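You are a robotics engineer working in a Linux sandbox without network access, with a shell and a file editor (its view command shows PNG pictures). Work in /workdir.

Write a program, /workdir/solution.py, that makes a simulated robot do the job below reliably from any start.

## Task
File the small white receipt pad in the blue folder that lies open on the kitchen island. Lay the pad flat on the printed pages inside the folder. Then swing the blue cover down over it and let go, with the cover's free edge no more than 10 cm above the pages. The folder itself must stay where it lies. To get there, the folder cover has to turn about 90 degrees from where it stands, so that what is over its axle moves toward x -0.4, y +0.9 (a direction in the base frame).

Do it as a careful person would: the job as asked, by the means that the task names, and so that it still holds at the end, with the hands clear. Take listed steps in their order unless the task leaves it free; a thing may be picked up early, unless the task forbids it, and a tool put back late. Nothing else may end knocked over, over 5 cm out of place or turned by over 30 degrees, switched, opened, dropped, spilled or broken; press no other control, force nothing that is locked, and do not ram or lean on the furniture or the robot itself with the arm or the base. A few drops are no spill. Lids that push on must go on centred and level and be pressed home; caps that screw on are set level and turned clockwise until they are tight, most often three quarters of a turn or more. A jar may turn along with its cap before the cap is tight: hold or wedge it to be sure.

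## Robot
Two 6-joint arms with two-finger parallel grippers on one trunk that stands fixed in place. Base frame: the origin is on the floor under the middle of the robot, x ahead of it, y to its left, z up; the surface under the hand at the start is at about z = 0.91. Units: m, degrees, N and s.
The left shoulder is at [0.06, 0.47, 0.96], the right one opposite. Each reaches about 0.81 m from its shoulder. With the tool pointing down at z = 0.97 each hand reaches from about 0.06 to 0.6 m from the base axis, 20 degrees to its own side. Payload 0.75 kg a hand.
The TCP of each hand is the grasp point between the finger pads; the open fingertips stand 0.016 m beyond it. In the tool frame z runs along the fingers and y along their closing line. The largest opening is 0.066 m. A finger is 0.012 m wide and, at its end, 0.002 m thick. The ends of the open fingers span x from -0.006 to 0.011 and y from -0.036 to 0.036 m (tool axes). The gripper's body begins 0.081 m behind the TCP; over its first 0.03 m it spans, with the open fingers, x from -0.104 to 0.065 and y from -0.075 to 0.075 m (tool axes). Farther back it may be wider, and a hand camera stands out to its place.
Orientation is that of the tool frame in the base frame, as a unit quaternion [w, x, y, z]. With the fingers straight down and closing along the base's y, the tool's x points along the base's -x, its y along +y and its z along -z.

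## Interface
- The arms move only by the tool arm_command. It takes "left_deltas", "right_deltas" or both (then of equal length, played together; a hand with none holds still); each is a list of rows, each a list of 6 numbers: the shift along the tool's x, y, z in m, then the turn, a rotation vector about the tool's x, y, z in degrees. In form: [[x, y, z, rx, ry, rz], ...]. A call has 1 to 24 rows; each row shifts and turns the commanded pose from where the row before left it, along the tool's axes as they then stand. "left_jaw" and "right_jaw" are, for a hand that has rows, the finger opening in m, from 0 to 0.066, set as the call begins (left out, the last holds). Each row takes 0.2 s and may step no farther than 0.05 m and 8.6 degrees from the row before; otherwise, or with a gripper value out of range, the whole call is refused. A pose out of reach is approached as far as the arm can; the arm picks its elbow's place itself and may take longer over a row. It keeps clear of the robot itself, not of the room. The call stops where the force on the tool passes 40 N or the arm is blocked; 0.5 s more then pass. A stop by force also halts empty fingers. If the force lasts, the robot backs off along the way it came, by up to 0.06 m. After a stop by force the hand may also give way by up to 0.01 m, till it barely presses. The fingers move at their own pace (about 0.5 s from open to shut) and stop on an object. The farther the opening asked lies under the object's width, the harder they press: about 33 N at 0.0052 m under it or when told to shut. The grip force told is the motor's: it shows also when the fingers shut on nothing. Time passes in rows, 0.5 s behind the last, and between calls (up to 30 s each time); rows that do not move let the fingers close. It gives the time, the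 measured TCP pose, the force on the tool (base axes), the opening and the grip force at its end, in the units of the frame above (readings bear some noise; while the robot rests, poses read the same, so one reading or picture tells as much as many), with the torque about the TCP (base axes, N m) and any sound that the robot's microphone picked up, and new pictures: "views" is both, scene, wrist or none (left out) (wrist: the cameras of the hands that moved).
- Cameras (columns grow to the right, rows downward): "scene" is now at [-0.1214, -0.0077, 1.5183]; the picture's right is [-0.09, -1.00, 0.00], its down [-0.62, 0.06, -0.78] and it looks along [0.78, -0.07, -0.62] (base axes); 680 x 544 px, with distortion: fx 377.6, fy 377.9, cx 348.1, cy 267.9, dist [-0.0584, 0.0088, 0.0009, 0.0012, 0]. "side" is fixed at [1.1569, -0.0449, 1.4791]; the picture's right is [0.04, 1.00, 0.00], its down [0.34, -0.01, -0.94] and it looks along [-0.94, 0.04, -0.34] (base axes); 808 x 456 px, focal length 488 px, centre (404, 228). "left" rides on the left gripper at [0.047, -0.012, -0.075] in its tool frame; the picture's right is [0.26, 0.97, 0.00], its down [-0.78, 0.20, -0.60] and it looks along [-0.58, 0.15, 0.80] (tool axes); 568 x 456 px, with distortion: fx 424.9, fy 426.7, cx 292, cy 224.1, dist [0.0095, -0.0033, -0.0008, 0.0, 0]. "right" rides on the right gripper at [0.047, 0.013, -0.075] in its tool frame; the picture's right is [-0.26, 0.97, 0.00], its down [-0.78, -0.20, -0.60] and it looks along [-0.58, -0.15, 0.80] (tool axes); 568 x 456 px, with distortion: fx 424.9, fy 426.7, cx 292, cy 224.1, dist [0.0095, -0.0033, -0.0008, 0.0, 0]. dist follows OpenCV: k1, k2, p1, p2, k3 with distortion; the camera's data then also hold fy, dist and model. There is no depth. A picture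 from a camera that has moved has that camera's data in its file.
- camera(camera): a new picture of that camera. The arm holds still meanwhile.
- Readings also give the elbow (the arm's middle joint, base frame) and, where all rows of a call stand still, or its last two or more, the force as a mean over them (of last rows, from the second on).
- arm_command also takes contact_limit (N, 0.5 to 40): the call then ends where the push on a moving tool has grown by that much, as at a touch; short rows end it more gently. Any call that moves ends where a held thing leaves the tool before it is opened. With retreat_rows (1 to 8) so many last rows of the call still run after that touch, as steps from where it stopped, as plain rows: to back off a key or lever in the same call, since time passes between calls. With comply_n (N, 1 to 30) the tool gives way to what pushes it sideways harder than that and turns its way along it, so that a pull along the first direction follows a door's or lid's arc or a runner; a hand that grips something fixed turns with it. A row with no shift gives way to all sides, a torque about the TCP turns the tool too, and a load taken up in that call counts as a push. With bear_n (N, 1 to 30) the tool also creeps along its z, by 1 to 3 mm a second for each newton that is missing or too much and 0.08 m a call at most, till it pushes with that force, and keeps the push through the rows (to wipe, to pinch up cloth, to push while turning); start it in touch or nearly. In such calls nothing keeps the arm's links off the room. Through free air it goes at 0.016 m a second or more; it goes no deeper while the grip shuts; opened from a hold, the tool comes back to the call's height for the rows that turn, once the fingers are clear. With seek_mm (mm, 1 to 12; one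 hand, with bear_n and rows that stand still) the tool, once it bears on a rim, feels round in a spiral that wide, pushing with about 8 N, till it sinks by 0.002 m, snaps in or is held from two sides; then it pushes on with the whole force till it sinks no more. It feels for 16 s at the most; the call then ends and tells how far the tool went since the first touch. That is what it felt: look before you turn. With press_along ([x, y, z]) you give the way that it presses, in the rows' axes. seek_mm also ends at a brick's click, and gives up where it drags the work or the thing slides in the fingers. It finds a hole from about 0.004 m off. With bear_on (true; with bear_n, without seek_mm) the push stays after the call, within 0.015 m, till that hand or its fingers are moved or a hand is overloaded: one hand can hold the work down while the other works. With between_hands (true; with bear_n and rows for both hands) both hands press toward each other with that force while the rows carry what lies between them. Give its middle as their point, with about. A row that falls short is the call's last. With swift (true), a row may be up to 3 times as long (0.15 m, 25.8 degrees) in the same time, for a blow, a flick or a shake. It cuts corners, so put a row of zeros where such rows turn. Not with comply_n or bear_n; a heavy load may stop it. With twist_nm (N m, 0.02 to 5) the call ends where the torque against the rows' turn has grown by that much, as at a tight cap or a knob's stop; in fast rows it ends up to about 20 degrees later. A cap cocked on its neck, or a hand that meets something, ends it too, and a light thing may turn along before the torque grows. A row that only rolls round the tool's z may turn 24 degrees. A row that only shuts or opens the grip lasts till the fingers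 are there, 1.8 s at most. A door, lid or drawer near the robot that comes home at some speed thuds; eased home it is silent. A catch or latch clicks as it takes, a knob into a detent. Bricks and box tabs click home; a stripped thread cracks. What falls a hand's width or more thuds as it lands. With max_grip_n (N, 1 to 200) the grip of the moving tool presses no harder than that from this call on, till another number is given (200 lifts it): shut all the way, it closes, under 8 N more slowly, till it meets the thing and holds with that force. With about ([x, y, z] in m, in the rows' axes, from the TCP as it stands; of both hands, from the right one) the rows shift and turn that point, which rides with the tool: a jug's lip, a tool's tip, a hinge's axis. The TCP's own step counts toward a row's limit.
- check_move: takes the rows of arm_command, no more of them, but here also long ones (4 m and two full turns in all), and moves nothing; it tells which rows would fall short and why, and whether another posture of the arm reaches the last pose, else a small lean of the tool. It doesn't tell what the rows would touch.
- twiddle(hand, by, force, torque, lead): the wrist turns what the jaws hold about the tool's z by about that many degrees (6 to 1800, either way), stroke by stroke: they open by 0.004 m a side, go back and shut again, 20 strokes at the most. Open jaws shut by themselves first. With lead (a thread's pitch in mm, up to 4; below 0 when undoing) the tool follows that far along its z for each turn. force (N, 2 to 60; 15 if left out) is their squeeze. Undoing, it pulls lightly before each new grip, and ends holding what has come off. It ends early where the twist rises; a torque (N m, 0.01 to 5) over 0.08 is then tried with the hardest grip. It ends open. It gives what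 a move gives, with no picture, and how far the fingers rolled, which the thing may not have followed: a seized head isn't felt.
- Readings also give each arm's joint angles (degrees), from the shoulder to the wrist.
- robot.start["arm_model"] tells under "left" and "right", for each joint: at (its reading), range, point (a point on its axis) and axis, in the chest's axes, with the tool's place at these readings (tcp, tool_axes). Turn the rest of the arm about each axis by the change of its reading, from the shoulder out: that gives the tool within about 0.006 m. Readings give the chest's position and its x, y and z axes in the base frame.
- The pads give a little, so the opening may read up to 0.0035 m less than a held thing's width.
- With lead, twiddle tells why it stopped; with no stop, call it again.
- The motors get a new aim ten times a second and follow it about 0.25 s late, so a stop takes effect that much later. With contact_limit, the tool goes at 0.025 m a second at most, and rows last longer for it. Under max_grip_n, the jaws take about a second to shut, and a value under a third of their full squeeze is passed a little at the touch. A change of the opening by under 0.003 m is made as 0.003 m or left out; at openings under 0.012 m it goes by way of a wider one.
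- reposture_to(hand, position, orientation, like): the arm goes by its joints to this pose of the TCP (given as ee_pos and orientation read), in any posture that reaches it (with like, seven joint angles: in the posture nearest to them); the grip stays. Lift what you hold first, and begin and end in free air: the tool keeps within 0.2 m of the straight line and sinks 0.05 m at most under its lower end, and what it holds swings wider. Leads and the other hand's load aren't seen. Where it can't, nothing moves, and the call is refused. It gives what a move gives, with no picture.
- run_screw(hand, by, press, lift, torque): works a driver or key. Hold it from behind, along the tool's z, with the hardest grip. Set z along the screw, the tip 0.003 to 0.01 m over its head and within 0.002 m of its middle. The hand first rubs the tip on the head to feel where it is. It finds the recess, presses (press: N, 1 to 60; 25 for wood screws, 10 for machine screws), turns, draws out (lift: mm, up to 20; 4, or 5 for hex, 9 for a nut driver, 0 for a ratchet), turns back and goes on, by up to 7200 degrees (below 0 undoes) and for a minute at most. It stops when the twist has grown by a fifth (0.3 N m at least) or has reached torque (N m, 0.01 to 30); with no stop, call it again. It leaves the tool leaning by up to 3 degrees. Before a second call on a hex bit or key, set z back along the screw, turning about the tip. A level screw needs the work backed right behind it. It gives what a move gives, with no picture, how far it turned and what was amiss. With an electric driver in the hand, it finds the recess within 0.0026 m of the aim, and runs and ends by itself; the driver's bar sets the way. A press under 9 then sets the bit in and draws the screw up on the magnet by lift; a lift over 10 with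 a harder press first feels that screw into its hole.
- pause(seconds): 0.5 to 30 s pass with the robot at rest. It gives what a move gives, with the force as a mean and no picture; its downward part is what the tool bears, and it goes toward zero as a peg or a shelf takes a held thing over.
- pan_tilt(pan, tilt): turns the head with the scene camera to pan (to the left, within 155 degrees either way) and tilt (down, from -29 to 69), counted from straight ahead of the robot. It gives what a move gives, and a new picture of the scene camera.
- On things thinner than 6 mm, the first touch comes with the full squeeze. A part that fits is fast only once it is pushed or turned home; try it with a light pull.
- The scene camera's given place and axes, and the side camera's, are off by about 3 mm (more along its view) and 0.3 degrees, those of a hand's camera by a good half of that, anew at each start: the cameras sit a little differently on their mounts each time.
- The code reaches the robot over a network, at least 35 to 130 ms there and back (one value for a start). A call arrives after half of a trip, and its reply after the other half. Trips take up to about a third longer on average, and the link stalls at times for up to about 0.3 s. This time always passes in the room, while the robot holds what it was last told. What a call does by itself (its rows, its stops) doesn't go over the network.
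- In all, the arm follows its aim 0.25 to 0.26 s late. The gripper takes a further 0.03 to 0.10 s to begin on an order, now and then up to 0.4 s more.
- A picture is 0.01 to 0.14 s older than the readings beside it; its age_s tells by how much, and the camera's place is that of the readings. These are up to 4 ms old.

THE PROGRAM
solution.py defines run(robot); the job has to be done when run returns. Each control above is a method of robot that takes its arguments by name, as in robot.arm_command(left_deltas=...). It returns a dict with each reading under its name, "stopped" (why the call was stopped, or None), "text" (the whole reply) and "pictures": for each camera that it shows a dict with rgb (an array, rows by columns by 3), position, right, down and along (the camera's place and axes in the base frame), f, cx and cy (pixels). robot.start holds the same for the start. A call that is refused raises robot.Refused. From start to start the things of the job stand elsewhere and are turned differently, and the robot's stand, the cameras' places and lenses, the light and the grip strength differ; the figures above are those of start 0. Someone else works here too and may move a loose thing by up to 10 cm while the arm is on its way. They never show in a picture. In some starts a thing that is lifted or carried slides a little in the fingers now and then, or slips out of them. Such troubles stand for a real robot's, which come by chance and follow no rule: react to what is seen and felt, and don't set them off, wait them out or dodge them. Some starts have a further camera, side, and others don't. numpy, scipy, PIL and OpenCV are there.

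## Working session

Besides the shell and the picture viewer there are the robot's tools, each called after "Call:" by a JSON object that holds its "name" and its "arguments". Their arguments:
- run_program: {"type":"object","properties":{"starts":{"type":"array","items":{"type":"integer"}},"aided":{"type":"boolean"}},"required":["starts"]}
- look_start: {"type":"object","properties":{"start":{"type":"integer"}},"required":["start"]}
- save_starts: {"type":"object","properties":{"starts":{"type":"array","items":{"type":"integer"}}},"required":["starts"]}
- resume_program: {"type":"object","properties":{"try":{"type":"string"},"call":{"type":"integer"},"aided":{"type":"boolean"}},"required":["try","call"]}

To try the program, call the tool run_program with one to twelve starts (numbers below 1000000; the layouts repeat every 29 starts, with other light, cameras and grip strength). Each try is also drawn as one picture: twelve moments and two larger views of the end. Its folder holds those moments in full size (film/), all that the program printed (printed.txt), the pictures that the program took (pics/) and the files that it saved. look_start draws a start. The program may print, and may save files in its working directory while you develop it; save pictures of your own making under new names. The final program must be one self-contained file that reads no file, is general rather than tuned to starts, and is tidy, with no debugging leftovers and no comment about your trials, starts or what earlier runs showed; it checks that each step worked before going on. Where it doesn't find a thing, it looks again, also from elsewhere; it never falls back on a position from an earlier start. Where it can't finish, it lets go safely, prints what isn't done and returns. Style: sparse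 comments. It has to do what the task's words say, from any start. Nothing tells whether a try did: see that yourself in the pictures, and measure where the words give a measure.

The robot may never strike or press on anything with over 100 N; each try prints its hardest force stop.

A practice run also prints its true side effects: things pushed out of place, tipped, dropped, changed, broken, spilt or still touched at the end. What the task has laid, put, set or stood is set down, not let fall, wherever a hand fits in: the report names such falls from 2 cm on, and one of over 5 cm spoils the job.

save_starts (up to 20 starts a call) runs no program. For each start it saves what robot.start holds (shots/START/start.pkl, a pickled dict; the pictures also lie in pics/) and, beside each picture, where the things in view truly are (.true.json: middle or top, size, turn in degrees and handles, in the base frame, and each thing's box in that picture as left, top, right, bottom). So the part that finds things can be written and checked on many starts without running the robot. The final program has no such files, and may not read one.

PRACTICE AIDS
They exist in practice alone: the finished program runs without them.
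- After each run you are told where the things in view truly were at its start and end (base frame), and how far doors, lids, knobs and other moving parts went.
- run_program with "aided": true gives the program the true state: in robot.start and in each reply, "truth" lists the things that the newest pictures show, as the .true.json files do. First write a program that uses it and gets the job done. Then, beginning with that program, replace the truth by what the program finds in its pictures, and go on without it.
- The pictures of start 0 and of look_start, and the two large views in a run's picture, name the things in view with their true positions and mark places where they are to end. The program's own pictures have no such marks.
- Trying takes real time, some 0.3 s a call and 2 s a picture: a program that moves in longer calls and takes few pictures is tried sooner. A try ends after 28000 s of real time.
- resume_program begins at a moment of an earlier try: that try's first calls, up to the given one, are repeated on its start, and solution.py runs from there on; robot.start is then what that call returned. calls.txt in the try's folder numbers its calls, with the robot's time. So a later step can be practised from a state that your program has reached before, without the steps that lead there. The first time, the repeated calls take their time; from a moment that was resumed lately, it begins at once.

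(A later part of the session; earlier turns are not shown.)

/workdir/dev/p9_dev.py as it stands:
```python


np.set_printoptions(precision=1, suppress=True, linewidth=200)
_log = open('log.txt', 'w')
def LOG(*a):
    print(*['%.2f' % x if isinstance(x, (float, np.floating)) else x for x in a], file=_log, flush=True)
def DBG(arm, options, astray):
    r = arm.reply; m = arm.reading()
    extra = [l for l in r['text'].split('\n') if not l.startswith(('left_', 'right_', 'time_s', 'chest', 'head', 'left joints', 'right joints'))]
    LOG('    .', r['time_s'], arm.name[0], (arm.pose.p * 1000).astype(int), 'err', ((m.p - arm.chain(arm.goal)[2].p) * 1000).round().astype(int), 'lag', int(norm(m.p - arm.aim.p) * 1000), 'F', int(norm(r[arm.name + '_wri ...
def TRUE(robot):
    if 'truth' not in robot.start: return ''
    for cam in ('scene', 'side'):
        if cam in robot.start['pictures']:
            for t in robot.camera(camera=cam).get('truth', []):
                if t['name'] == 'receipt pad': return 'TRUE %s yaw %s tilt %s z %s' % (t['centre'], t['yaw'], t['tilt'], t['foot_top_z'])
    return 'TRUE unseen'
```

```bash
cd /workdir/dev && wc -l p*.py && cat build.sh && cat p1_head.py p2_vision.py
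```

```text
  121 p1_head.py
  257 p2_vision.py
  187 p3_arm.py
  229 p4_plan.py
  283 p5_job.py
   17 p9_dev.py
 1094 total
#!/bin/bash
cd /workdir/dev
if [ "$1" = final ]; then cat p[1-5]_*.py | grep -v '#DEV' > ../solution.py; else cat p[1-5]_*.py p9_dev.py > ../solution.py; fi
python3 -m py_compile ../solution.py; wc -l ../solution.py
"""File the receipt pad in the open folder, then swing the cover down.

The pad is wider than the jaws, so it is slid part way over the island's edge
and taken by its faces. All places are in the frame that the scene camera
sees; each arm learns its own offsets from that frame with its hand camera.
Angles are in radians.
"""
from itertools import product
from typing import NamedTuple

import cv2
import numpy as np
from scipy.ndimage import gaussian_filter1d, map_coordinates
from scipy.optimize import least_squares, minimize
from scipy.sparse.csgraph import dijkstra
from scipy.spatial.transform import Rotation

DEG = np.pi / 180
X, Y, Z = np.eye(3)

TOP = 0.91
PAD = np.array([0.12, 0.09, 0.008])
FOLDER = np.array([0.30, 0.22, 0.026])
COVER = np.array([0.312, 0.23, 0.004])
PAGES = TOP + FOLDER[2]
HINGE = np.array([-0.156, 0.0, 0.002])
PAGE_PICTURE = np.array([[-0.042, -0.003, 0], [0.128, -0.003, 0], [0.128, 0.058, 0], [-0.042, 0.058, 0]])
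COVER_OPEN = 100 * DEG

TIP = 0.016
WIDE = 0.066
GRASP_JAW = 0.056
GRIP_DEPTH = 0.038
BALANCE = 0.015
PRESS = 0.006
PAD_SEEN = 0.42
COVER_DOWN = 7 * DEG
ROLLS = np.array([-90, 90]) * DEG


class Failure(Exception):
    """A step could not be done."""


# ---------------------------------------------------------------- geometry

def turn(axis, angle):
    vectors = np.asarray(angle, float)[..., None] * axis
    return Rotation.from_rotvec(vectors.reshape(-1, 3)).as_matrix().reshape(*vectors.shape, 3)


def rotvec(matrix):
    return Rotation.from_matrix(matrix).as_rotvec()


def wrap(angle, period=2 * np.pi):
    return (angle + period / 2) % period - period / 2


def norm(vectors):
    return np.linalg.norm(vectors, axis=-1)


def first(items):
    return items[0]


def lattice(*ranges):
    return np.stack(np.meshgrid(*ranges, indexing='ij'), -1).reshape(-1, len(ranges))


def rectangle(size):
    return np.array([[-1, -1, 0], [1, -1, 0], [1, 1, 0], [-1, 1, 0]]) * size / 2


def outline(corners, per_side):
    share = np.arange(per_side)[:, None] / per_side
    return np.concatenate([a + share * (b - a) for a, b in zip(corners, np.roll(corners, -1, 0))])


def box_distance(points, centre, axes, size):
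    beyond = np.abs((points - centre) @ axes) - np.asarray(size) / 2
    return norm(np.maximum(beyond, 0)) + np.minimum(beyond.max(-1), 0)


class Pose(NamedTuple):
    """A place and its axes (as columns); either may be a stack of many."""
    p: np.ndarray
    R: np.ndarray

    def place(self, points):
        return self.p[..., None, :] + points @ np.swapaxes(self.R, -1, -2)

    def local(self, points):
        return (points - self.p) @ self.R

    def shifted(self, by):
        return Pose(self.p + by, self.R)

    def toward(self, other, share):
        return Pose(self.p + np.multiply.outer(share, other.p - self.p),
                    self.R @ turn(rotvec(self.R.T @ other.R), share))

    def at(self, index):
        return Pose(self.p[index], self.R[index])

    @property
    def yaw(self):
        return np.arctan2(self.R[1, 0], self.R[0, 0])


def level(x, y, z, yaw):
    return Pose(np.stack(np.broadcast_arrays(x, y, z), -1), turn(Z, yaw))


def cover_pose(folder, angle):
    """The cover's middle; x runs from the hinge to the free edge, z out of its outer face."""
    axes = folder.R @ turn(Y, -angle)
    return Pose(folder.p + folder.R @ HINGE + axes[..., 0] * COVER[0] / 2, axes)


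# ------------------------------------------------------------------ vision

class View:
    """A picture with its camera."""

    def __init__(self, picture):
        self.rgb = np.asarray(picture['rgb'], np.float32)
        self.pose = Pose(np.array(picture['position'], float),
                         np.column_stack([picture[k] for k in ('right', 'down', 'along')]))
        self.focal = np.array([picture['f'], picture.get('fy', picture['f'])])
        self.centre = np.array([picture['cx'], picture['cy']])
        self.dist = picture.get('dist', np.zeros(5))
        self.clear = np.ones(self.rgb.shape[:2], np.float32)

    def project(self, points):
        local = self.pose.local(points)
        depth = np.maximum(local[..., 2], 1e-3)
        x, y = np.clip(local[..., 0] / depth, -1.6, 1.6), np.clip(local[..., 1] / depth, -1.4, 1.4)
        k1, k2, p1, p2, k3 = self.dist
        r = x * x + y * y
        gain = 1 + r * (k1 + r * (k2 + r * k3))
        bent = np.stack([x * gain + 2 * p1 * x * y + p2 * (r + 2 * x * x),
                         y * gain + p1 * (r + 2 * y * y) + 2 * p2 * x * y], -1)
        return bent * self.focal + self.centre

    def flat(self, grid):
        """Log brightness on a grid of places, and which of them are in plain view."""
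        pixels = self.project(grid).astype(np.float32)
        cell = norm(grid[0, 0] - grid[0, 1]) * self.focal[0] / norm(grid.mean((0, 1)) - self.pose.p)
        grey = blur(self.rgb.min(2), max(0.4 * cell, 0.3))
        grey = cv2.remap(grey, pixels, None, cv2.INTER_CUBIC, borderMode=cv2.BORDER_REPLICATE)
        return np.log(np.maximum(grey, 0) + 20), cv2.remap(self.clear, pixels, None, cv2.INTER_LINEAR) > 0.99

    def hide(self, centres, radii):
        """Mark the dark pixels inside these spheres as hidden by the robot."""
        mask = np.zeros(self.clear.shape, np.uint8)
        for pixel, depth, radius in zip(self.project(centres), self.pose.local(centres)[:, 2], radii):
            if depth > 0.01:
                cv2.circle(mask, tuple(int(v) for v in pixel), int(self.focal[0] * (radius + 0.02) / depth), 1, -1)
        mask &= blur(self.rgb.max(2), 1) < 110
        self.clear[cv2.dilate(mask, np.ones((5, 5))) > 0] = 0

    def blueness(self):
        r, g, b = np.moveaxis(blur(self.rgb, 0.7), 2, 0)
        hue = (g - r) / np.maximum(b - r, 1)
        return np.clip(((b - r) / (b + 10) - 0.10) / 0.2, 0, 1) * np.clip((0.27 - abs(hue - 0.44)) / 0.07, 0, 1)

    def redness(self):
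        r, g, b = np.moveaxis(blur(self.rgb, 0.7), 2, 0)
        depth = (r - g) / (r + 10)
        return np.clip((depth - 0.10) / 0.12, 0, 1) * (depth < 0.55) * (abs(g - b) < 0.35 * (r - g))


def blur(image, sigma):
    return cv2.GaussianBlur(np.asarray(image, np.float32), (0, 0), sigma)


def sample(image, rows, columns):
    return map_coordinates(image, [rows, columns], order=1, mode='nearest')


def plane_grid(pose, half_x, half_y, cell):
    xs, ys = np.arange(-half_x, half_x, cell), np.arange(-half_y, half_y, cell)
    return pose.place(lattice(xs, ys, [0.0])).reshape(len(xs), len(ys), 3)


def climb(score, start, steps):
    """The nearest maximum of score, and its value."""
    simplex = np.vstack([np.zeros(len(steps)), np.eye(len(steps))])
    found = minimize(lambda v: -score(start + v * steps), simplex[0], method='Nelder-Mead',
                     options={'initial_simplex': simplex, 'xatol': 0.02, 'fatol': np.inf})
    return start + found.x * steps, -found.fun


class FolderFit:
    """Rates folder poses by the blue of the cover and the red picture on the top page."""

    def __init__(self, view):
        self.view = view
        blue = view.blueness()
        self.blue = np.cumsum((2 * blue - 1) * view.clear, 1)
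        self.red = np.cumsum((2 * view.redness() - 1) * (1 - blue) * view.clear, 1)

    def enclosed(self, row_sums, points):
        pixels = self.view.project(points)
        following = np.roll(pixels, -1, -2)
        middle, rise = (pixels + following) / 2, (following - pixels)[..., 1]
        sums = sample(row_sums, middle[..., 1], middle[..., 0] - 0.5)
        return (sums * rise).sum(-1) * np.sign((middle[..., 0] * rise).sum(-1))

    def score(self, folder, angle, detail=40):
        cover = cover_pose(folder, angle).place(outline(rectangle(COVER), detail))
        picture = folder.place(outline(PAGE_PICTURE, detail // 2))
        return self.enclosed(self.blue, cover) + self.enclosed(self.red, picture)

    def refine(self, guess, firmness):
        def rate(v):
            return self.score(level(v[0], v[1], PAGES, v[2]), v[3]) - firmness * ((v[3] - guess[3]) / DEG) ** 2
        found, _ = climb(rate, guess, np.array([0.01, 0.01, 0.06, 0.02]))
        found, score = climb(rate, found, np.array([0.003, 0.003, 0.02, 0.01]))
        return score, level(found[0], found[1], PAGES, found[2]), found[3]


def find_folder(view):
    """The middle of the top page (x away from the hinge) and the cover's angle, or None."""
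    fit = FolderFit(view)
    guesses = lattice(np.arange(0.2, 0.76, 0.02), np.arange(-0.4, 0.46, 0.02), np.arange(0, 360, 10) * DEG)
    scores = fit.score(level(guesses[:, 0], guesses[:, 1], PAGES, guesses[:, 2]), COVER_OPEN, 8)
    fits = [fit.refine(np.append(guess, COVER_OPEN), 8) for guess in guesses[np.argsort(-scores)[:6]]]
    score, folder, angle = max(fits, key=first)
    return (folder, angle) if score > 400 else None


def follow_folder(view, folder):
    """The folder near its last pose, with the cover at any angle, or None."""
    fit = FolderFit(view)
    angles = np.arange(0, 171) * DEG
    angle = angles[np.argmax(fit.score(folder, angles))]
    score, folder, angle = fit.refine(np.array([*folder.p[:2], folder.yaw, angle]), 2)
    return (folder, angle) if score > 400 else None


def find_edge(view, folder):
    """The island's front edge (x points onto the top): the first long straight step to darker."""
    cell, best = 0.001, (0, None)
    for yaw in np.arange(-12, 12.1, 0.5) * DEG:
        grid = plane_grid(level(folder.p[0] - 0.13, folder.p[1] - 0.1, TOP, yaw), 0.17, 0.55, cell)[:, ::4]
        grey, seen = view.flat(grid)
        seen &= box_distance(grid, *folder, FOLDER + [0.08, 0.08, 0.1]) > 0
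        step = np.clip(gaussian_filter1d(grey, 2.0, axis=0, order=1), -0.04, 0.04)
        profile = (step * seen).sum(1) / np.maximum(seen.sum(1), 60)
        if (profile ** 2).sum() > best[0]:
            best = (profile ** 2).sum(), (profile, grid, yaw)
    if best[1] is None:
        return None
    profile, grid, yaw = best[1]
    for row in range(len(profile) - 6, 5, -1):
        if profile[row] > 0.005 and profile[row] == profile[row - 5:row + 6].max():
            return level(*grid[row].mean(0), yaw)
    return None


class PadFit:
    """Rates poses of the pad's top face in a level patch: blank inside, with a step at its outline."""
    CELL = 0.002

    def __init__(self, view, middle, half_x, half_y, edge):
        self.grid = plane_grid(level(*middle, 0.0), half_x + 0.09, half_y + 0.09, self.CELL)
        self.within = (abs(self.grid - middle)[..., :2] < [half_x, half_y]).all(-1)
        self.grey, seen = view.flat(self.grid)
        self.seen = seen.astype(np.float32)
        self.blank = np.zeros_like(self.seen)
        # The cabinet fronts below the edge are blank and white as well, so they don't count.
        seen &= edge.local(self.grid)[..., 0] > -0.005
        if seen.sum() > 500:
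            smooth = blur(self.grey, 2.0)
            bright = np.percentile(smooth[seen], 70)
            rough = np.sqrt(blur((blur(self.grey, 0.8) - smooth) ** 2, 1.5))
            usual = np.percentile(rough[seen & (smooth > bright - 0.25)], 65) + 1e-6
            self.blank[seen] = np.clip(np.minimum(2.5 - 5 * rough / usual, (smooth - bright + 0.3) / 0.1), -1, 1)[seen]

    def values(self, image, pose, points):
        cells = (pose.place(points) - self.grid[0, 0]) / self.CELL
        return sample(image, cells[..., 0], cells[..., 1])

    def score(self, pose):
        inner, outer, ring = (outline(rectangle(PAD + grow), 36) for grow in (-0.004, 0.004, 0.016))
        face = lattice(np.linspace(-0.052, 0.052, 14), np.linspace(-0.037, 0.037, 10), [0.0])
        step = np.arcsinh((self.values(self.grey, pose, inner) - self.values(self.grey, pose, outer)) / 0.04)
        step *= self.values(self.seen, pose, inner) * self.values(self.seen, pose, outer)
        step = step.reshape(*step.shape[:-1], 12, 12).mean(-1)
        return (0.5 * np.tanh(np.maximum(step, -0.5 * step) / 2).mean(-1)
                + 0.4 * self.values(self.blank, pose, face).mean(-1)
                - 0.1 * self.values(self.blank, pose, ring).mean(-1))

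    def refine(self, guess, reach=0.015):
        def rate(v):
            return self.score(level(v[..., 0], v[..., 1], self.grid[0, 0, 2], v[..., 2]))
        near = guess + lattice(*[np.linspace(-1, 1, 11)] * 2, np.linspace(-10, 10, 7)) * reach
        found, score = climb(rate, near[rate(near).argmax()], np.array([0.002, 0.002, 0.02]))
        return score, level(found[0], found[1], self.grid[0, 0, 2], found[2])

    def best(self, allowed=True):
        offsets = plane_grid(level(0, 0, 0, 0.0), 0.0881, 0.0881, self.CELL)
        guesses = []
        for yaw in np.arange(0, 180, 12) * DEG:
            outside = box_distance(offsets, 0, turn(Z, yaw), PAD + Z)
            inner, ring = outside < -0.005, (outside > 0) & (outside < 0.012)
            scores = cv2.filter2D(self.blank, -1, 0.6 * inner / inner.sum() - 0.4 * ring / ring.sum())
            scores[~(self.within & allowed)] = -9
            index = np.unravel_index(scores.argmax(), scores.shape)
            guesses.append((scores[index], *self.grid[index][:2], yaw))
        return max((self.refine(guess[1:]) for guess in sorted(guesses)[-4:]), key=first)


def edge_points(view, edge):
    """Points on the island's outline, from a picture taken straight above it."""
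    cell = 0.001
    grid = plane_grid(edge.shifted(edge.R @ [0.01, edge.local(view.pose.p)[1], 0]), 0.045, 0.3, cell)
    grey, seen = view.flat(grid)
    points = []
    for column in range(0, grid.shape[1] - 30, 10):
        strip = slice(column, column + 30)
        step = abs(gaussian_filter1d(grey[:, strip].mean(1), 1.2, order=1))
        row = step.argmax()
        if 8 < row < len(step) - 8 and seen[row - 8:row + 9, strip].all() and step[row] > 0.03:
            points.append(grid[row, strip].mean(0))
    return points


def match_speckles(mine, usable, reference, reach):
    """Pairs of grid cells where patches of mine reappear in reference."""
    half, pairs = 14, []
    rim = half + reach
    usable = cv2.erode(usable.astype(np.uint8), np.ones((2 * half + 5,) * 2))
    for i, j in product(range(rim, mine.shape[0] - rim, 12), range(rim, mine.shape[1] - rim, 12)):
        if not usable[i, j]:
            continue
        match = cv2.matchTemplate(reference[i - rim:i + rim + 1, j - rim:j + rim + 1],
                                  mine[i - half:i + half + 1, j - half:j + half + 1], cv2.TM_CCOEFF_NORMED)
        _, peak, _, (b, a) = cv2.minMaxLoc(match)
        if peak > 0.5 and 0 < min(a, b) and max(a, b) < 2 * reach:
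            before, after = match[[a - 1, a], [b, b - 1]], match[[a + 1, a], [b, b + 1]]
            fine = 0.5 * (before - after) / (before + after - 2 * peak - 1e-6)
            pairs.append([(i, j), fine + [i + a - reach, j + b - reach]])
    return np.array(pairs).reshape(-1, 2, 2)


def locate_camera(view, scene, bare):
    """Correct a hand camera's pose by matching the top's speckles with the scene picture."""
    cell, guess = 0.001, view.pose
    ahead = guess.p + guess.R[:, 2] * 0.22
    grid = plane_grid(level(ahead[0], ahead[1], TOP, 0.0), 0.24, 0.24, cell)
    grey, seen = scene.flat(grid)
    reference, usable = blur(grey, 0.7) - blur(grey, 5), seen & bare(grid)

    def misfit(v, places, pixels):
        view.pose = Pose(guess.p + v[:3], turn(v[3:], 1) @ guess.R)
        return np.concatenate([(view.project(places) - pixels).ravel(), 100 * v[:3], 10 * v[3:]])

    change = np.zeros(6)
    for reach in (50, 12, 4):
        grey, seen = view.flat(grid)
        pairs = match_speckles(blur(grey, 1.6) - blur(grey, 5), usable & seen, reference, reach)
        if len(pairs) >= 10:
            agree = cv2.estimateAffine2D(pairs[:, 0].copy(), pairs[:, 1].copy(), ransacReprojThreshold=2.5)[1]
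            pairs = pairs[agree.ravel() > 0]
        if len(pairs) < (10 if reach > 4 else 25):
            view.pose = guess
            return False
        places = grid[0, 0] + np.pad(pairs, ((0, 0), (0, 0), (0, 1))) * cell
        data = places[:, 1], view.project(places[:, 0])
        change = least_squares(misfit, change, loss='soft_l1', x_scale=0.01, args=data).x
        misfit(change, *data)
    return True
```

```bash
cd /workdir/dev && cat p3_arm.py p4_plan.py
```

```text
# -------------------------------------------------------------------- arms

TOOL_AXES = np.array([[0.0, 0, 1], [0, 1, 0], [-1, 0, 0]])
# Spheres (x, y, z, radius) in the tool frame; the finger's are for shut jaws, tip first.
FINGER = np.array([[0.002, 0.002, 0.010, 0.007], [0, 0.004, -0.008, 0.010], [0, 0.007, -0.030, 0.015],
                   [0.013, 0.011, -0.060, 0.018], [-0.013, 0.011, -0.060, 0.018]])
HAND = np.array([[x, y, -0.096, 0.02] for x in (-0.018, 0.018) for y in (-0.059, -0.03, 0, 0.03, 0.059)]
                + [[-0.05, 0, -0.11, 0.03], [-0.08, 0, -0.105, 0.032], [-0.08, 0, -0.135, 0.03],
                   [0.045, 0, -0.082, 0.028], [0, 0, -0.135, 0.04], [0, 0, -0.17, 0.04], [0, 0, -0.2, 0.04]])
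TIP_SPHERES = 4


def hand_axes(yaw, pitch, roll=0.0):
    """Tool axes for fingers that point along yaw and, by pitch, downward."""
    return turn(Z, yaw) @ turn(Y, pitch) @ turn(X, roll) @ TOOL_AXES


def tip_at(point, axes, tip=TIP * Z):
    return Pose(point - axes @ tip, axes)


class Arm:
    """One arm. Joint vectors hold waist, upper arm's rise, elbow, forearm roll, wrist pitch and spin."""

    def __init__(self, robot, name):
        self.robot, self.name, self.reply = robot, name, robot.start
        model = robot.start['arm_model'][name]
        points = np.array([*model['point'], model['tcp']]) + robot.start['chest position']
        self.shoulder = points[1]
        self.lengths = norm(np.diff(points[[1, 3, 5, 7]], axis=0))
        self.aim = self.reading()
        self.home = self.goal = self.joints_for(self.aim)
        self.trend = np.zeros(6)
        travel = np.delete(np.array(model['range']) - np.array(model['at'])[:, None], 2, 0) * DEG
        travel[1] = -travel[1, ::-1]
        self.limits = self.home[:, None] + travel + [4 * DEG, -4 * DEG]
        # The wrist stays bent one way, clear of its singular straight posture.
        self.limits[4, 0] = 14 * DEG
        camera = View(robot.start['pictures'][name]).pose
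        self.mount = Pose(self.aim.local(camera.p), self.aim.R.T @ camera.R)
        self.jaw = WIDE
        self.offsets = np.zeros(12)
        self.sightings = []

    def reading(self):
        w, x, y, z = self.reply[f'{self.name}_orientation']
        return Pose(np.array(self.reply[f'{self.name}_ee_pos']), Rotation.from_quat([x, y, z, w]).as_matrix())

    @property
    def joints(self):
        return self.joints_for(self.reading())

    @property
    def pose(self):
        return self.forward(self.joints)

    @property
    def gap(self):
        return self.reply[f'{self.name}_finger_gap']

    def chain(self, q):
        """Elbow, wrist and tool pose as the motors read them."""
        upper = turn(Z, q[..., 0]) @ turn(Y, -q[..., 1])
        fore = upper @ turn(Y, q[..., 2])
        tool = fore @ turn(X, q[..., 3]) @ turn(Y, q[..., 4]) @ turn(X, q[..., 5]) @ TOOL_AXES
        elbow = self.shoulder + upper[..., 0] * self.lengths[0]
        wrist = elbow + fore[..., 0] * self.lengths[1]
        return elbow, wrist, Pose(wrist + tool[..., 2] * self.lengths[2], tool)

    def joints_for(self, read):
        a, b, c = self.lengths
        reach = read.p - read.R[..., 2] * c - self.shoulder
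        span = norm(reach)
        waist = np.arctan2(reach[..., 1], reach[..., 0])
        elbow = np.arccos(np.clip((span ** 2 - a * a - b * b) / (2 * a * b), -1, 1))
        rise = np.arcsin(reach[..., 2] / span) + np.arctan2(b * np.sin(elbow), a + b * np.cos(elbow))
        m = np.swapaxes(turn(Z, waist) @ turn(Y, elbow - rise), -1, -2) @ read.R @ TOOL_AXES.T
        return np.stack([waist, rise, elbow, np.arctan2(m[..., 1, 0], -m[..., 2, 0]),
                         np.arccos(np.clip(m[..., 0, 0], -1, 1)), np.arctan2(m[..., 0, 1], m[..., 0, 2])], -1)

    def forward(self, q):
        return self.chain(q + self.offsets[:6])[2].shifted(self.offsets[6:9])

    def solve(self, pose):
        return self.joints_for(pose.shifted(-self.offsets[6:9])) - self.offsets[:6]

    def allows(self, q):
        return ((q > self.limits[:, 0]) & (q < self.limits[:, 1])).all(-1) & (q[..., 2] > 22 * DEG)

    def camera(self, q):
        tool = self.forward(q)
        return Pose(tool.p + tool.R @ (self.mount.p + self.offsets[9:]), tool.R @ self.mount.R)

    def spheres(self, q, jaw, load=()):
        """Centres and radii: fingertips first, the upper arm's three last."""
        finger = FINGER + [0, jaw / 2, 0, 0]
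        local = np.vstack([np.stack([finger, finger * [1, -1, 1, 1]], 1).reshape(-1, 4), HAND, *load])
        elbow, wrist, tool = self.chain(q + self.offsets[:6])
        links = [wrist + share * (elbow - wrist) for share in np.linspace(0.12, 1, 8)]
        links += [elbow + share * (self.shoulder - elbow) for share in (0.1, 0.35, 0.6)]
        centres = np.concatenate([tool.place(local[:, :3]), np.stack(links, -2)], -2)
        return centres + self.offsets[6:9], np.concatenate([local[:, 3], [0.04] * 3, [0.03] * 5, [0.05] * 3])

    def learn(self, camera):
        """Fit joint, base and camera offsets to all true camera poses so far; old ones count less."""
        self.sightings.append((self.joints, *camera))
        q, places, axes = (np.array(column) for column in zip(*self.sightings))
        weight = np.maximum(0.7 ** np.arange(len(q)), 0.4)[::-1, None]
        spread = np.array([1.2 * DEG] * 3 + [4 * DEG] * 3 + [0.007, 0.007, 0.003] + [0.002] * 3)

        def misfit(offsets):
            self.offsets = offsets
            model = self.camera(q)
            errors = np.hstack([(model.p - places) / 0.0015, rotvec(model.R @ np.swapaxes(axes, 1, 2)) / 0.006])
            return np.concatenate([(weight * errors).ravel(), offsets / spread])

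        self.offsets = least_squares(misfit, self.offsets, loss='soft_l1', f_scale=2, x_scale=spread).x

    def send(self, rows, **options):
        self.reply = self.robot.arm_command(**{f'{self.name}_deltas': np.asarray(rows).tolist()}, **options)
        read = self.reading()
        astray = norm(read.p - self.aim.p) > 0.05 or norm(rotvec(read.R.T @ self.aim.R)) > 9 * DEG
        DBG(self, options, astray)  #DEV
        if self.reply['stopped'] or astray:
            self.aim, self.goal, self.trend = read, self.joints, np.zeros(6)
        return not (self.reply['stopped'] or astray)

    def lead(self, path, pressing):
        """The path with the joints' friction fed forward; the shoulder's grows as it lifts a longer reach."""
        trends = [self.trend]
        for step in np.diff(path, axis=0):
            trends.append(self.trend if pressing else np.clip(trends[-1] + step / (0.15 * DEG), -1, 1))
        self.trend, trends = trends[-1], np.array(trends)
        reach = norm((self.chain(path)[2].p - self.shoulder)[:, :2])
        friction = np.tile([0.12, 0, 0.5, 0, 0, 0], (len(path), 1))
        friction[:, 1] = np.where(trends[:, 1] > 0, 0.1 + 2.8 * reach, np.maximum(0.9 - 1.5 * reach, 0))
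        return path + trends * friction * DEG

    def follow(self, path, speed=0.16, pressing=False, **options):
        """Move through these joint vectors, easing in and out. False if the arm was stopped."""
        path = densify(np.vstack([self.goal, path]), 0.2 * DEG)
        self.goal = path[-1]
        path = self.lead(path, pressing)
        poses = self.chain(path)[2]
        cost = np.max([norm(np.diff(poses.p, axis=0)) / (0.2 * speed),
                       norm(rotvec(np.swapaxes(poses.R[:-1], 1, 2) @ poses.R[1:])) / min(7.5 * DEG, 1.5 * speed),
                       abs(np.diff(path, axis=0)).max(1) / (9 * DEG)], 0)
        clock = np.append(0, np.cumsum(cost + 1e-9))
        count = int(np.ceil(clock[-1])) + 2
        pace = np.minimum(np.minimum(np.arange(1, count + 1), np.arange(count, 0, -1)), 3)
        ticks = np.cumsum(pace) / pace.sum() * clock[-1]
        poses = self.chain(np.column_stack([np.interp(ticks, clock, joint) for joint in path.T]))[2]
        for call in np.array_split(np.arange(count), -(-count // 24)):
            rows = []
            for pose in map(poses.at, call):
                rows.append([*self.aim.local(pose.p), *rotvec(self.aim.R.T @ pose.R) / DEG])
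                self.aim = pose
            if not self.send(rows, **options):
                return False
        return True

    def line(self, *poses, **options):
        """Move the tool straight from one pose to the next."""
        stops = [self.forward(self.goal), *poses]
        path = np.vstack([self.solve(a.toward(b, np.linspace(0, 1, 13))) for a, b in zip(stops, stops[1:])])
        if abs(np.diff(path, axis=0)).max() > 60 * DEG:
            raise Failure(f'the {self.name} arm cannot move straight there')
        return self.follow(path, **options)

    def settle(self, pose):
        """Take up the lag of the soft joints, so that the tool itself comes to pose."""
        for _ in range(2):
            lag = pose.p - self.pose.p
            if 0.0025 < norm(lag) < 0.03:
                self.line(self.forward(self.goal).shifted(0.8 * lag), speed=0.03)

    def set_jaw(self, opening):
        if opening != self.jaw:
            self.jaw = opening
            self.send(np.zeros((3, 6)), **{f'{self.name}_jaw': opening})


def densify(path, step):
    parts = [np.linspace(a, b, int(abs(b - a).max() / step) + 1, endpoint=False) for a, b in zip(path, path[1:])]
    return np.vstack([*parts, path[-1]])


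# ---------------------------------------------------------------- planning

class Hold(NamedTuple):
    """How the pad sits in the jaws: the hand's roll, the pad's yaw from the fingers, its middle past the TCP."""
    roll: float
    skew: float
    middle: float

    @property
    def near(self):
        """From the pad's middle to where the fingers cross its outline."""
        return 0.5 / max(abs(np.cos(self.skew)) / PAD[0], abs(np.sin(self.skew)) / PAD[1])

    @property
    def far(self):
        """From the pad's middle to its foremost corner."""
        return (abs(np.cos(self.skew)) * PAD[0] + abs(np.sin(self.skew)) * PAD[1]) / 2

    def spheres(self):
        ahead, aside, _ = turn(Z, self.skew) @ outline(rectangle(PAD - 0.012), 4).T
        return np.column_stack([aside * np.sign(self.roll), 0 * aside, ahead + self.middle, 0 * aside + 0.012])


class Room:
    """What the arms must keep clear of, and the choice of poses and ways among it."""

    def __init__(self, arms, edge, folder, angle):
        self.arms, self.edge, self.folder, self.angle = arms, edge, folder, angle
        self.random = np.random.default_rng(0)

    def boxes(self, angle):
        def behind(depth, height):
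            return self.edge.p + self.edge.R @ [depth + 1, 0, height - 1], self.edge.R, [2, 4, 2]
        stand = ([-0.08, 0, 0.435], np.eye(3), [0.54, 1.24, 0.8])
        mast = ([-0.17, 0, 1.2], np.eye(3), [0.14, 0.16, 0.8])
        # The depth of the island is taken as full of things, taller toward the back.
        return [behind(0, 0), behind(0.31, 0.05), behind(0.42, 0.1), behind(0.5, 0.36), stand, mast,
                (*self.folder.shifted(-Z * FOLDER[2] / 2), FOLDER), (*cover_pose(self.folder, angle), COVER)]

    def clearance(self, arm, q, jaw, load=(), touching=False, angle=None):
        """The least gap around the arm for each joint vector; -1 where it is out of reach."""
        gaps, allowed = np.full(len(q), -1.0), arm.allows(q)
        if not allowed.any():
            return gaps
        centres, radii = arm.spheres(q[allowed], jaw, load)
        near = np.min([box_distance(centres, *box) for box in self.boxes(self.angle if angle is None else angle)], 0)
        for other in self.arms:
            base = box_distance(centres[:, :-3], other.shoulder - 0.05 * Z, np.eye(3), [0.04, 0.04, 0.1]) - 0.05
            near[:, :-3] = np.minimum(near[:, :-3], base)
            if other is not arm:
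                elbow, wrist, tool = other.chain(other.joints)
                for point, radius in ((elbow, 0.08), (wrist, 0.08), ((wrist + tool.p) / 2, 0.12)):
                    near = np.minimum(near, norm(centres - point) - radius)
        gaps[allowed] = (near - radii)[:, TIP_SPHERES * touching:].min(1)
        return gaps

    def choose(self, arm, stages, cost, least=0.006, ample=0.03):
        """The best of many candidate motions as (cost, index), or (inf, None).

        A stage is a stack with one pose for each candidate, and its options for clearance.
        """
        alive, cost, last = np.arange(len(cost)), np.array(cost, float), None
        for poses, options in stages:
            q = arm.solve(poses.at(alive))
            gaps = self.clearance(arm, q, **options)
            swing = abs(q - (arm.joints if last is None else last)).max(1)
            slack = np.minimum(q - arm.limits[:, 0], arm.limits[:, 1] - q).min(1)
            strain = np.clip(1 - slack / 0.3, 0, 1) + np.clip(2 - q[:, 2] / (22 * DEG), 0, 1)
            cost[alive] += 0.15 * swing + (3 * np.clip(1 - gaps / ample, 0, 1) + 0.7 * strain) / len(stages)
            keep = (gaps > least) & ((swing < 60 * DEG) | (last is None))
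            alive, last = alive[keep], q[keep]
            if not len(alive):
                return np.inf, None
        best = alive[cost[alive].argmin()]
        return cost[best], best

    def route(self, arm, goal, load=()):
        """A short clear joint path from where the arm is, by way of up to three sampled postures."""
        start = np.clip(arm.goal, arm.limits[:, 0] + 1e-3, arm.limits[:, 1] - 1e-3)
        start[2] = max(start[2], 22.1 * DEG)
        ends = np.array([start, goal])
        end_gaps = self.clearance(arm, ends, arm.jaw, load)

        def is_clear(q, margin):
            eased = end_gaps - 0.004 + 0.03 * norm(q[:, None] - ends)
            return self.clearance(arm, q, arm.jaw, load) > np.minimum(margin, eased.min(1))

        def length(a, b):
            return norm(arm.forward(a).p - arm.forward(b).p) + 0.08 * norm(a - b)

        for margin, spread in ((0.035, 0.1), (0.025, 0.15), (0.015, 0.15), (0.008, 0.2)):
            if is_clear(densify(ends, 2 * DEG), margin).all():
                return ends
            count = 1500
            on_way = arm.forward(start + self.random.random((count, 1)) * (goal - start))
            scale = spread * self.random.random((count, 1)) ** 0.5
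            nodes = arm.solve(Pose(on_way.p + scale * self.random.normal(size=(count, 3)),
                                   turn(2 * scale * self.random.normal(size=(count, 3)), 1) @ on_way.R))
            nodes = np.vstack([ends, nodes[is_clear(nodes, margin)][:250]])
            path = shortest_path(nodes, length(nodes[:, None], nodes[None]) + 0.03,
                                 lambda a, b: is_clear(densify([a, b], 2 * DEG), margin).all())
            if path is not None:
                return path
        raise Failure(f'no clear way for the {arm.name} arm')

    def plan_look(self, arm, target, above=None, heading=None):
        """A tool pose from which the hand camera looks down on target."""
        yaw, pitch, spin, distance = lattice(np.arange(0, 360, 15) * DEG, np.array([52, 65, 78, 89]) * DEG,
                                             np.arange(0, 360, 20) * DEG, [0.22, 0.26, 0.31]).T
        camera = hand_axes(yaw, pitch, spin)
        places = target - camera[..., 2] * distance[:, None]
        poses = tip_at(places, camera @ arm.mount.R.T, arm.mount.p)
        sight = target + np.linspace(0, 1, 12)[:, None, None] * (places - target)
        cost = np.cos(pitch) + 5 * abs(distance - 0.26)
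        cost += 20 * (box_distance(sight, *cover_pose(self.folder, self.angle), COVER).min(0) < 0.03)
        if above is not None:
            cost += 60 * abs(above.local(places)[:, 0] - 0.035)
        if heading is not None:
            cost += poses.R[..., 0] @ heading
        cost, best = self.choose(arm, [(poses, dict(jaw=WIDE))], cost, least=0.025, ample=0.05)
        return cost, None if best is None else poses.at(best)

    def plan_slide(self, arm, points):
        """Tool poses that take the shut fingertips through these points; the first and last hover."""
        yaw, pitch, spin = lattice(np.arange(0, 360, 30) * DEG, np.array([88, 72, 55]) * DEG,
                                   np.arange(0, 360, 20) * DEG).T
        axes = hand_axes(yaw, pitch, spin)
        poses = [tip_at(point, axes) for point in (points[0] + 0.05 * Z, *points, points[-1] + 0.06 * Z)]
        stages = [(pose, dict(jaw=0.0, touching=True)) for pose in poses]
        cost, best = self.choose(arm, stages, 1.5 * np.cos(pitch))
        return cost, None if best is None else [pose.at(best) for pose in poses]

    def plan_grasp(self, arm, pad, roll):
        """Tool poses above, before and on the overhanging pad, then lifting it."""
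        yaw, pitch = lattice(np.array([0, -10, 10, -20, 20]) * DEG, np.array([8, 14, 20]) * DEG).T
        ahead = self.edge.R @ turn(Z, yaw) @ X
        near = np.array([Hold(roll, pad.yaw - self.edge.yaw - one, 0).near for one in yaw])
        # The lower fingertip stops just short of the island's face.
        middle = TIP + np.maximum((self.edge.local(pad.p)[0] + 0.005) / np.cos(yaw), near - GRIP_DEPTH)
        grip = Pose(pad.p - ahead * middle[:, None] + np.outer(0.04 * pitch - PAD[2] / 2, Z),
                    self.edge.R @ hand_axes(yaw, pitch, roll))
        before = grip.shifted(-0.06 * ahead)
        poses = [before.shifted(0.11 * Z), before, grip, grip.shifted(0.035 * Z + 0.005 * ahead),
                 grip.shifted(0.065 * Z + 0.04 * ahead)]
        stages = [(pose, dict(jaw=GRASP_JAW, touching=True)) for pose in poses]
        cost, best = self.choose(arm, stages, 2 * pitch + abs(yaw))
        return cost, None if best is None else [pose.at(best) for pose in poses]

    def plan_lay(self, arm, hold):
        """Tool poses that rest the pad's far end on the pages and draw the lower finger from under it."""
        offsets = np.arange(-0.075, 0.076, 0.015)
        u, v, yaw, pitch = lattice(offsets, offsets, np.arange(-30, 131, 10) * DEG, np.array([28, 33, 40]) * DEG).T
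        middle = self.folder.place(np.column_stack([u, v, 0 * u]))
        ahead = turn(Z, yaw) @ X
        rest = tip_at(middle + ahead * hold.far + 0.007 * Z, hand_axes(yaw, pitch, hold.roll),
                      (hold.middle + hold.far) * Z)
        low = tip_at(middle - ahead * (hold.near - 0.012) + 0.009 * Z, hand_axes(yaw, pitch + 8 * DEG, hold.roll),
                     TIP * Z - np.sign(hold.roll) * WIDE / 2 * Y)
        out = low.shifted(-0.03 * ahead + 0.003 * Z)
        poses = [rest.shifted(0.03 * Z), rest, low, out, out.shifted(0.05 * Z - 0.015 * ahead)]
        stages = [(poses[0], dict(jaw=PAD[2], load=[hold.spheres()]))]
        stages += [(pose, dict(jaw=WIDE, touching=True)) for pose in poses[1:]]
        overhang = self.overhang(Pose(middle, turn(Z, yaw + hold.skew)))
        cost = 15 * np.hypot(u, v) + 40 * np.maximum(overhang + 0.02, 0) + pitch
        cost, best = self.choose(arm, stages, cost, least=0.008)
        return cost, None if best is None else [pose.at(best) for pose in poses]

    def beside_folder(self, places):
        """Distance from the folder as seen from above."""
        return box_distance(places, *self.folder, FOLDER + Z)

    def overhang(self, pad):
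        """How far the pad's corners stand out over the pages; negative if they are all inside."""
        corners = self.folder.local(pad.place(rectangle(PAD)))
        return (abs(corners) - FOLDER / 2)[..., :2].max((-1, -2))

    def plan_shut(self, arm, end):
        """Tool poses in which the shut fingertips push the cover's outer face down to the angle end."""
        angles = np.linspace(self.angle + 11 * DEG, end, 12)
        covers = cover_pose(self.folder, angles)
        options = [dict(jaw=0.0, touching=True, angle=angle) for angle in angles]
        axes = Rotation.random(8000, self.random).as_matrix()
        spots, starts, ends = [], [], []
        for spot in lattice(COVER[0] / 2 - np.array([0.03, 0.08, 0.14]), [-0.09, -0.045, 0, 0.045, 0.09], [0.006]):
            usable = []
            for k in (0, -1):
                facing = axes[axes[..., 2] @ covers.R[k, :, 2] < -0.15]
                q = arm.solve(tip_at(covers.p[k] + covers.R[k] @ spot, facing))
                picked = np.flatnonzero(arm.allows(q))[:300]
                picked = picked[self.clearance(arm, q[picked], **options[k]) > 0.012]
                usable.append((q[picked], facing[picked]))
            (q_start, start), (q_end, finish) = usable
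            pairs = self.random.permutation(np.argwhere(norm(q_start[:, None] - q_end) < 110 * DEG))[:150]
            spots.append(np.tile(spot, (len(pairs), 1)))
            starts.append(start[pairs[:, 0]])
            ends.append(finish[pairs[:, 1]])
        spots, start, finish = np.vstack(spots), np.vstack(starts), np.vstack(ends)
        if not len(spots):
            return np.inf, None
        swing = rotvec(finish @ np.swapaxes(start, 1, 2))
        poses = [tip_at(covers.at(k).place(spots), turn(swing, share) @ start)
                 for k, share in enumerate(np.linspace(0, 1, len(angles)))]
        slant = np.mean([1 + pose.R[..., 2] @ normal for pose, normal in zip(poses, covers.R[..., 2])], 0)
        cost = 8 * (COVER[0] / 2 - spots[:, 0]) + 6 * abs(spots[:, 1]) + slant
        stages = [(poses[0], dict(jaw=0.0)), *zip(poses, options)]
        cost, best = self.choose(arm, stages, cost, least=0.008)
        return cost, None if best is None else [pose.at(best) for pose in poses]


def shortest_path(nodes, lengths, is_clear):
    """From the first node to the second; links are only checked once they lie on a shortest way."""
    checked = set()
    for _ in range(600):
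        distance, before = dijkstra(lengths, indices=1, return_predecessors=True)
        if np.isinf(distance[0]):
            break
        way = [0]
        while way[-1] != 1:
            way.append(before[way[-1]])
        fresh = set(zip(way, way[1:])) - checked
        checked |= fresh
        blocked = [(a, b) for a, b in fresh if not is_clear(nodes[a], nodes[b])]
        if not blocked:
            return nodes[way]
        for a, b in blocked:
            lengths[a, b] = lengths[b, a] = 0
    return None
```

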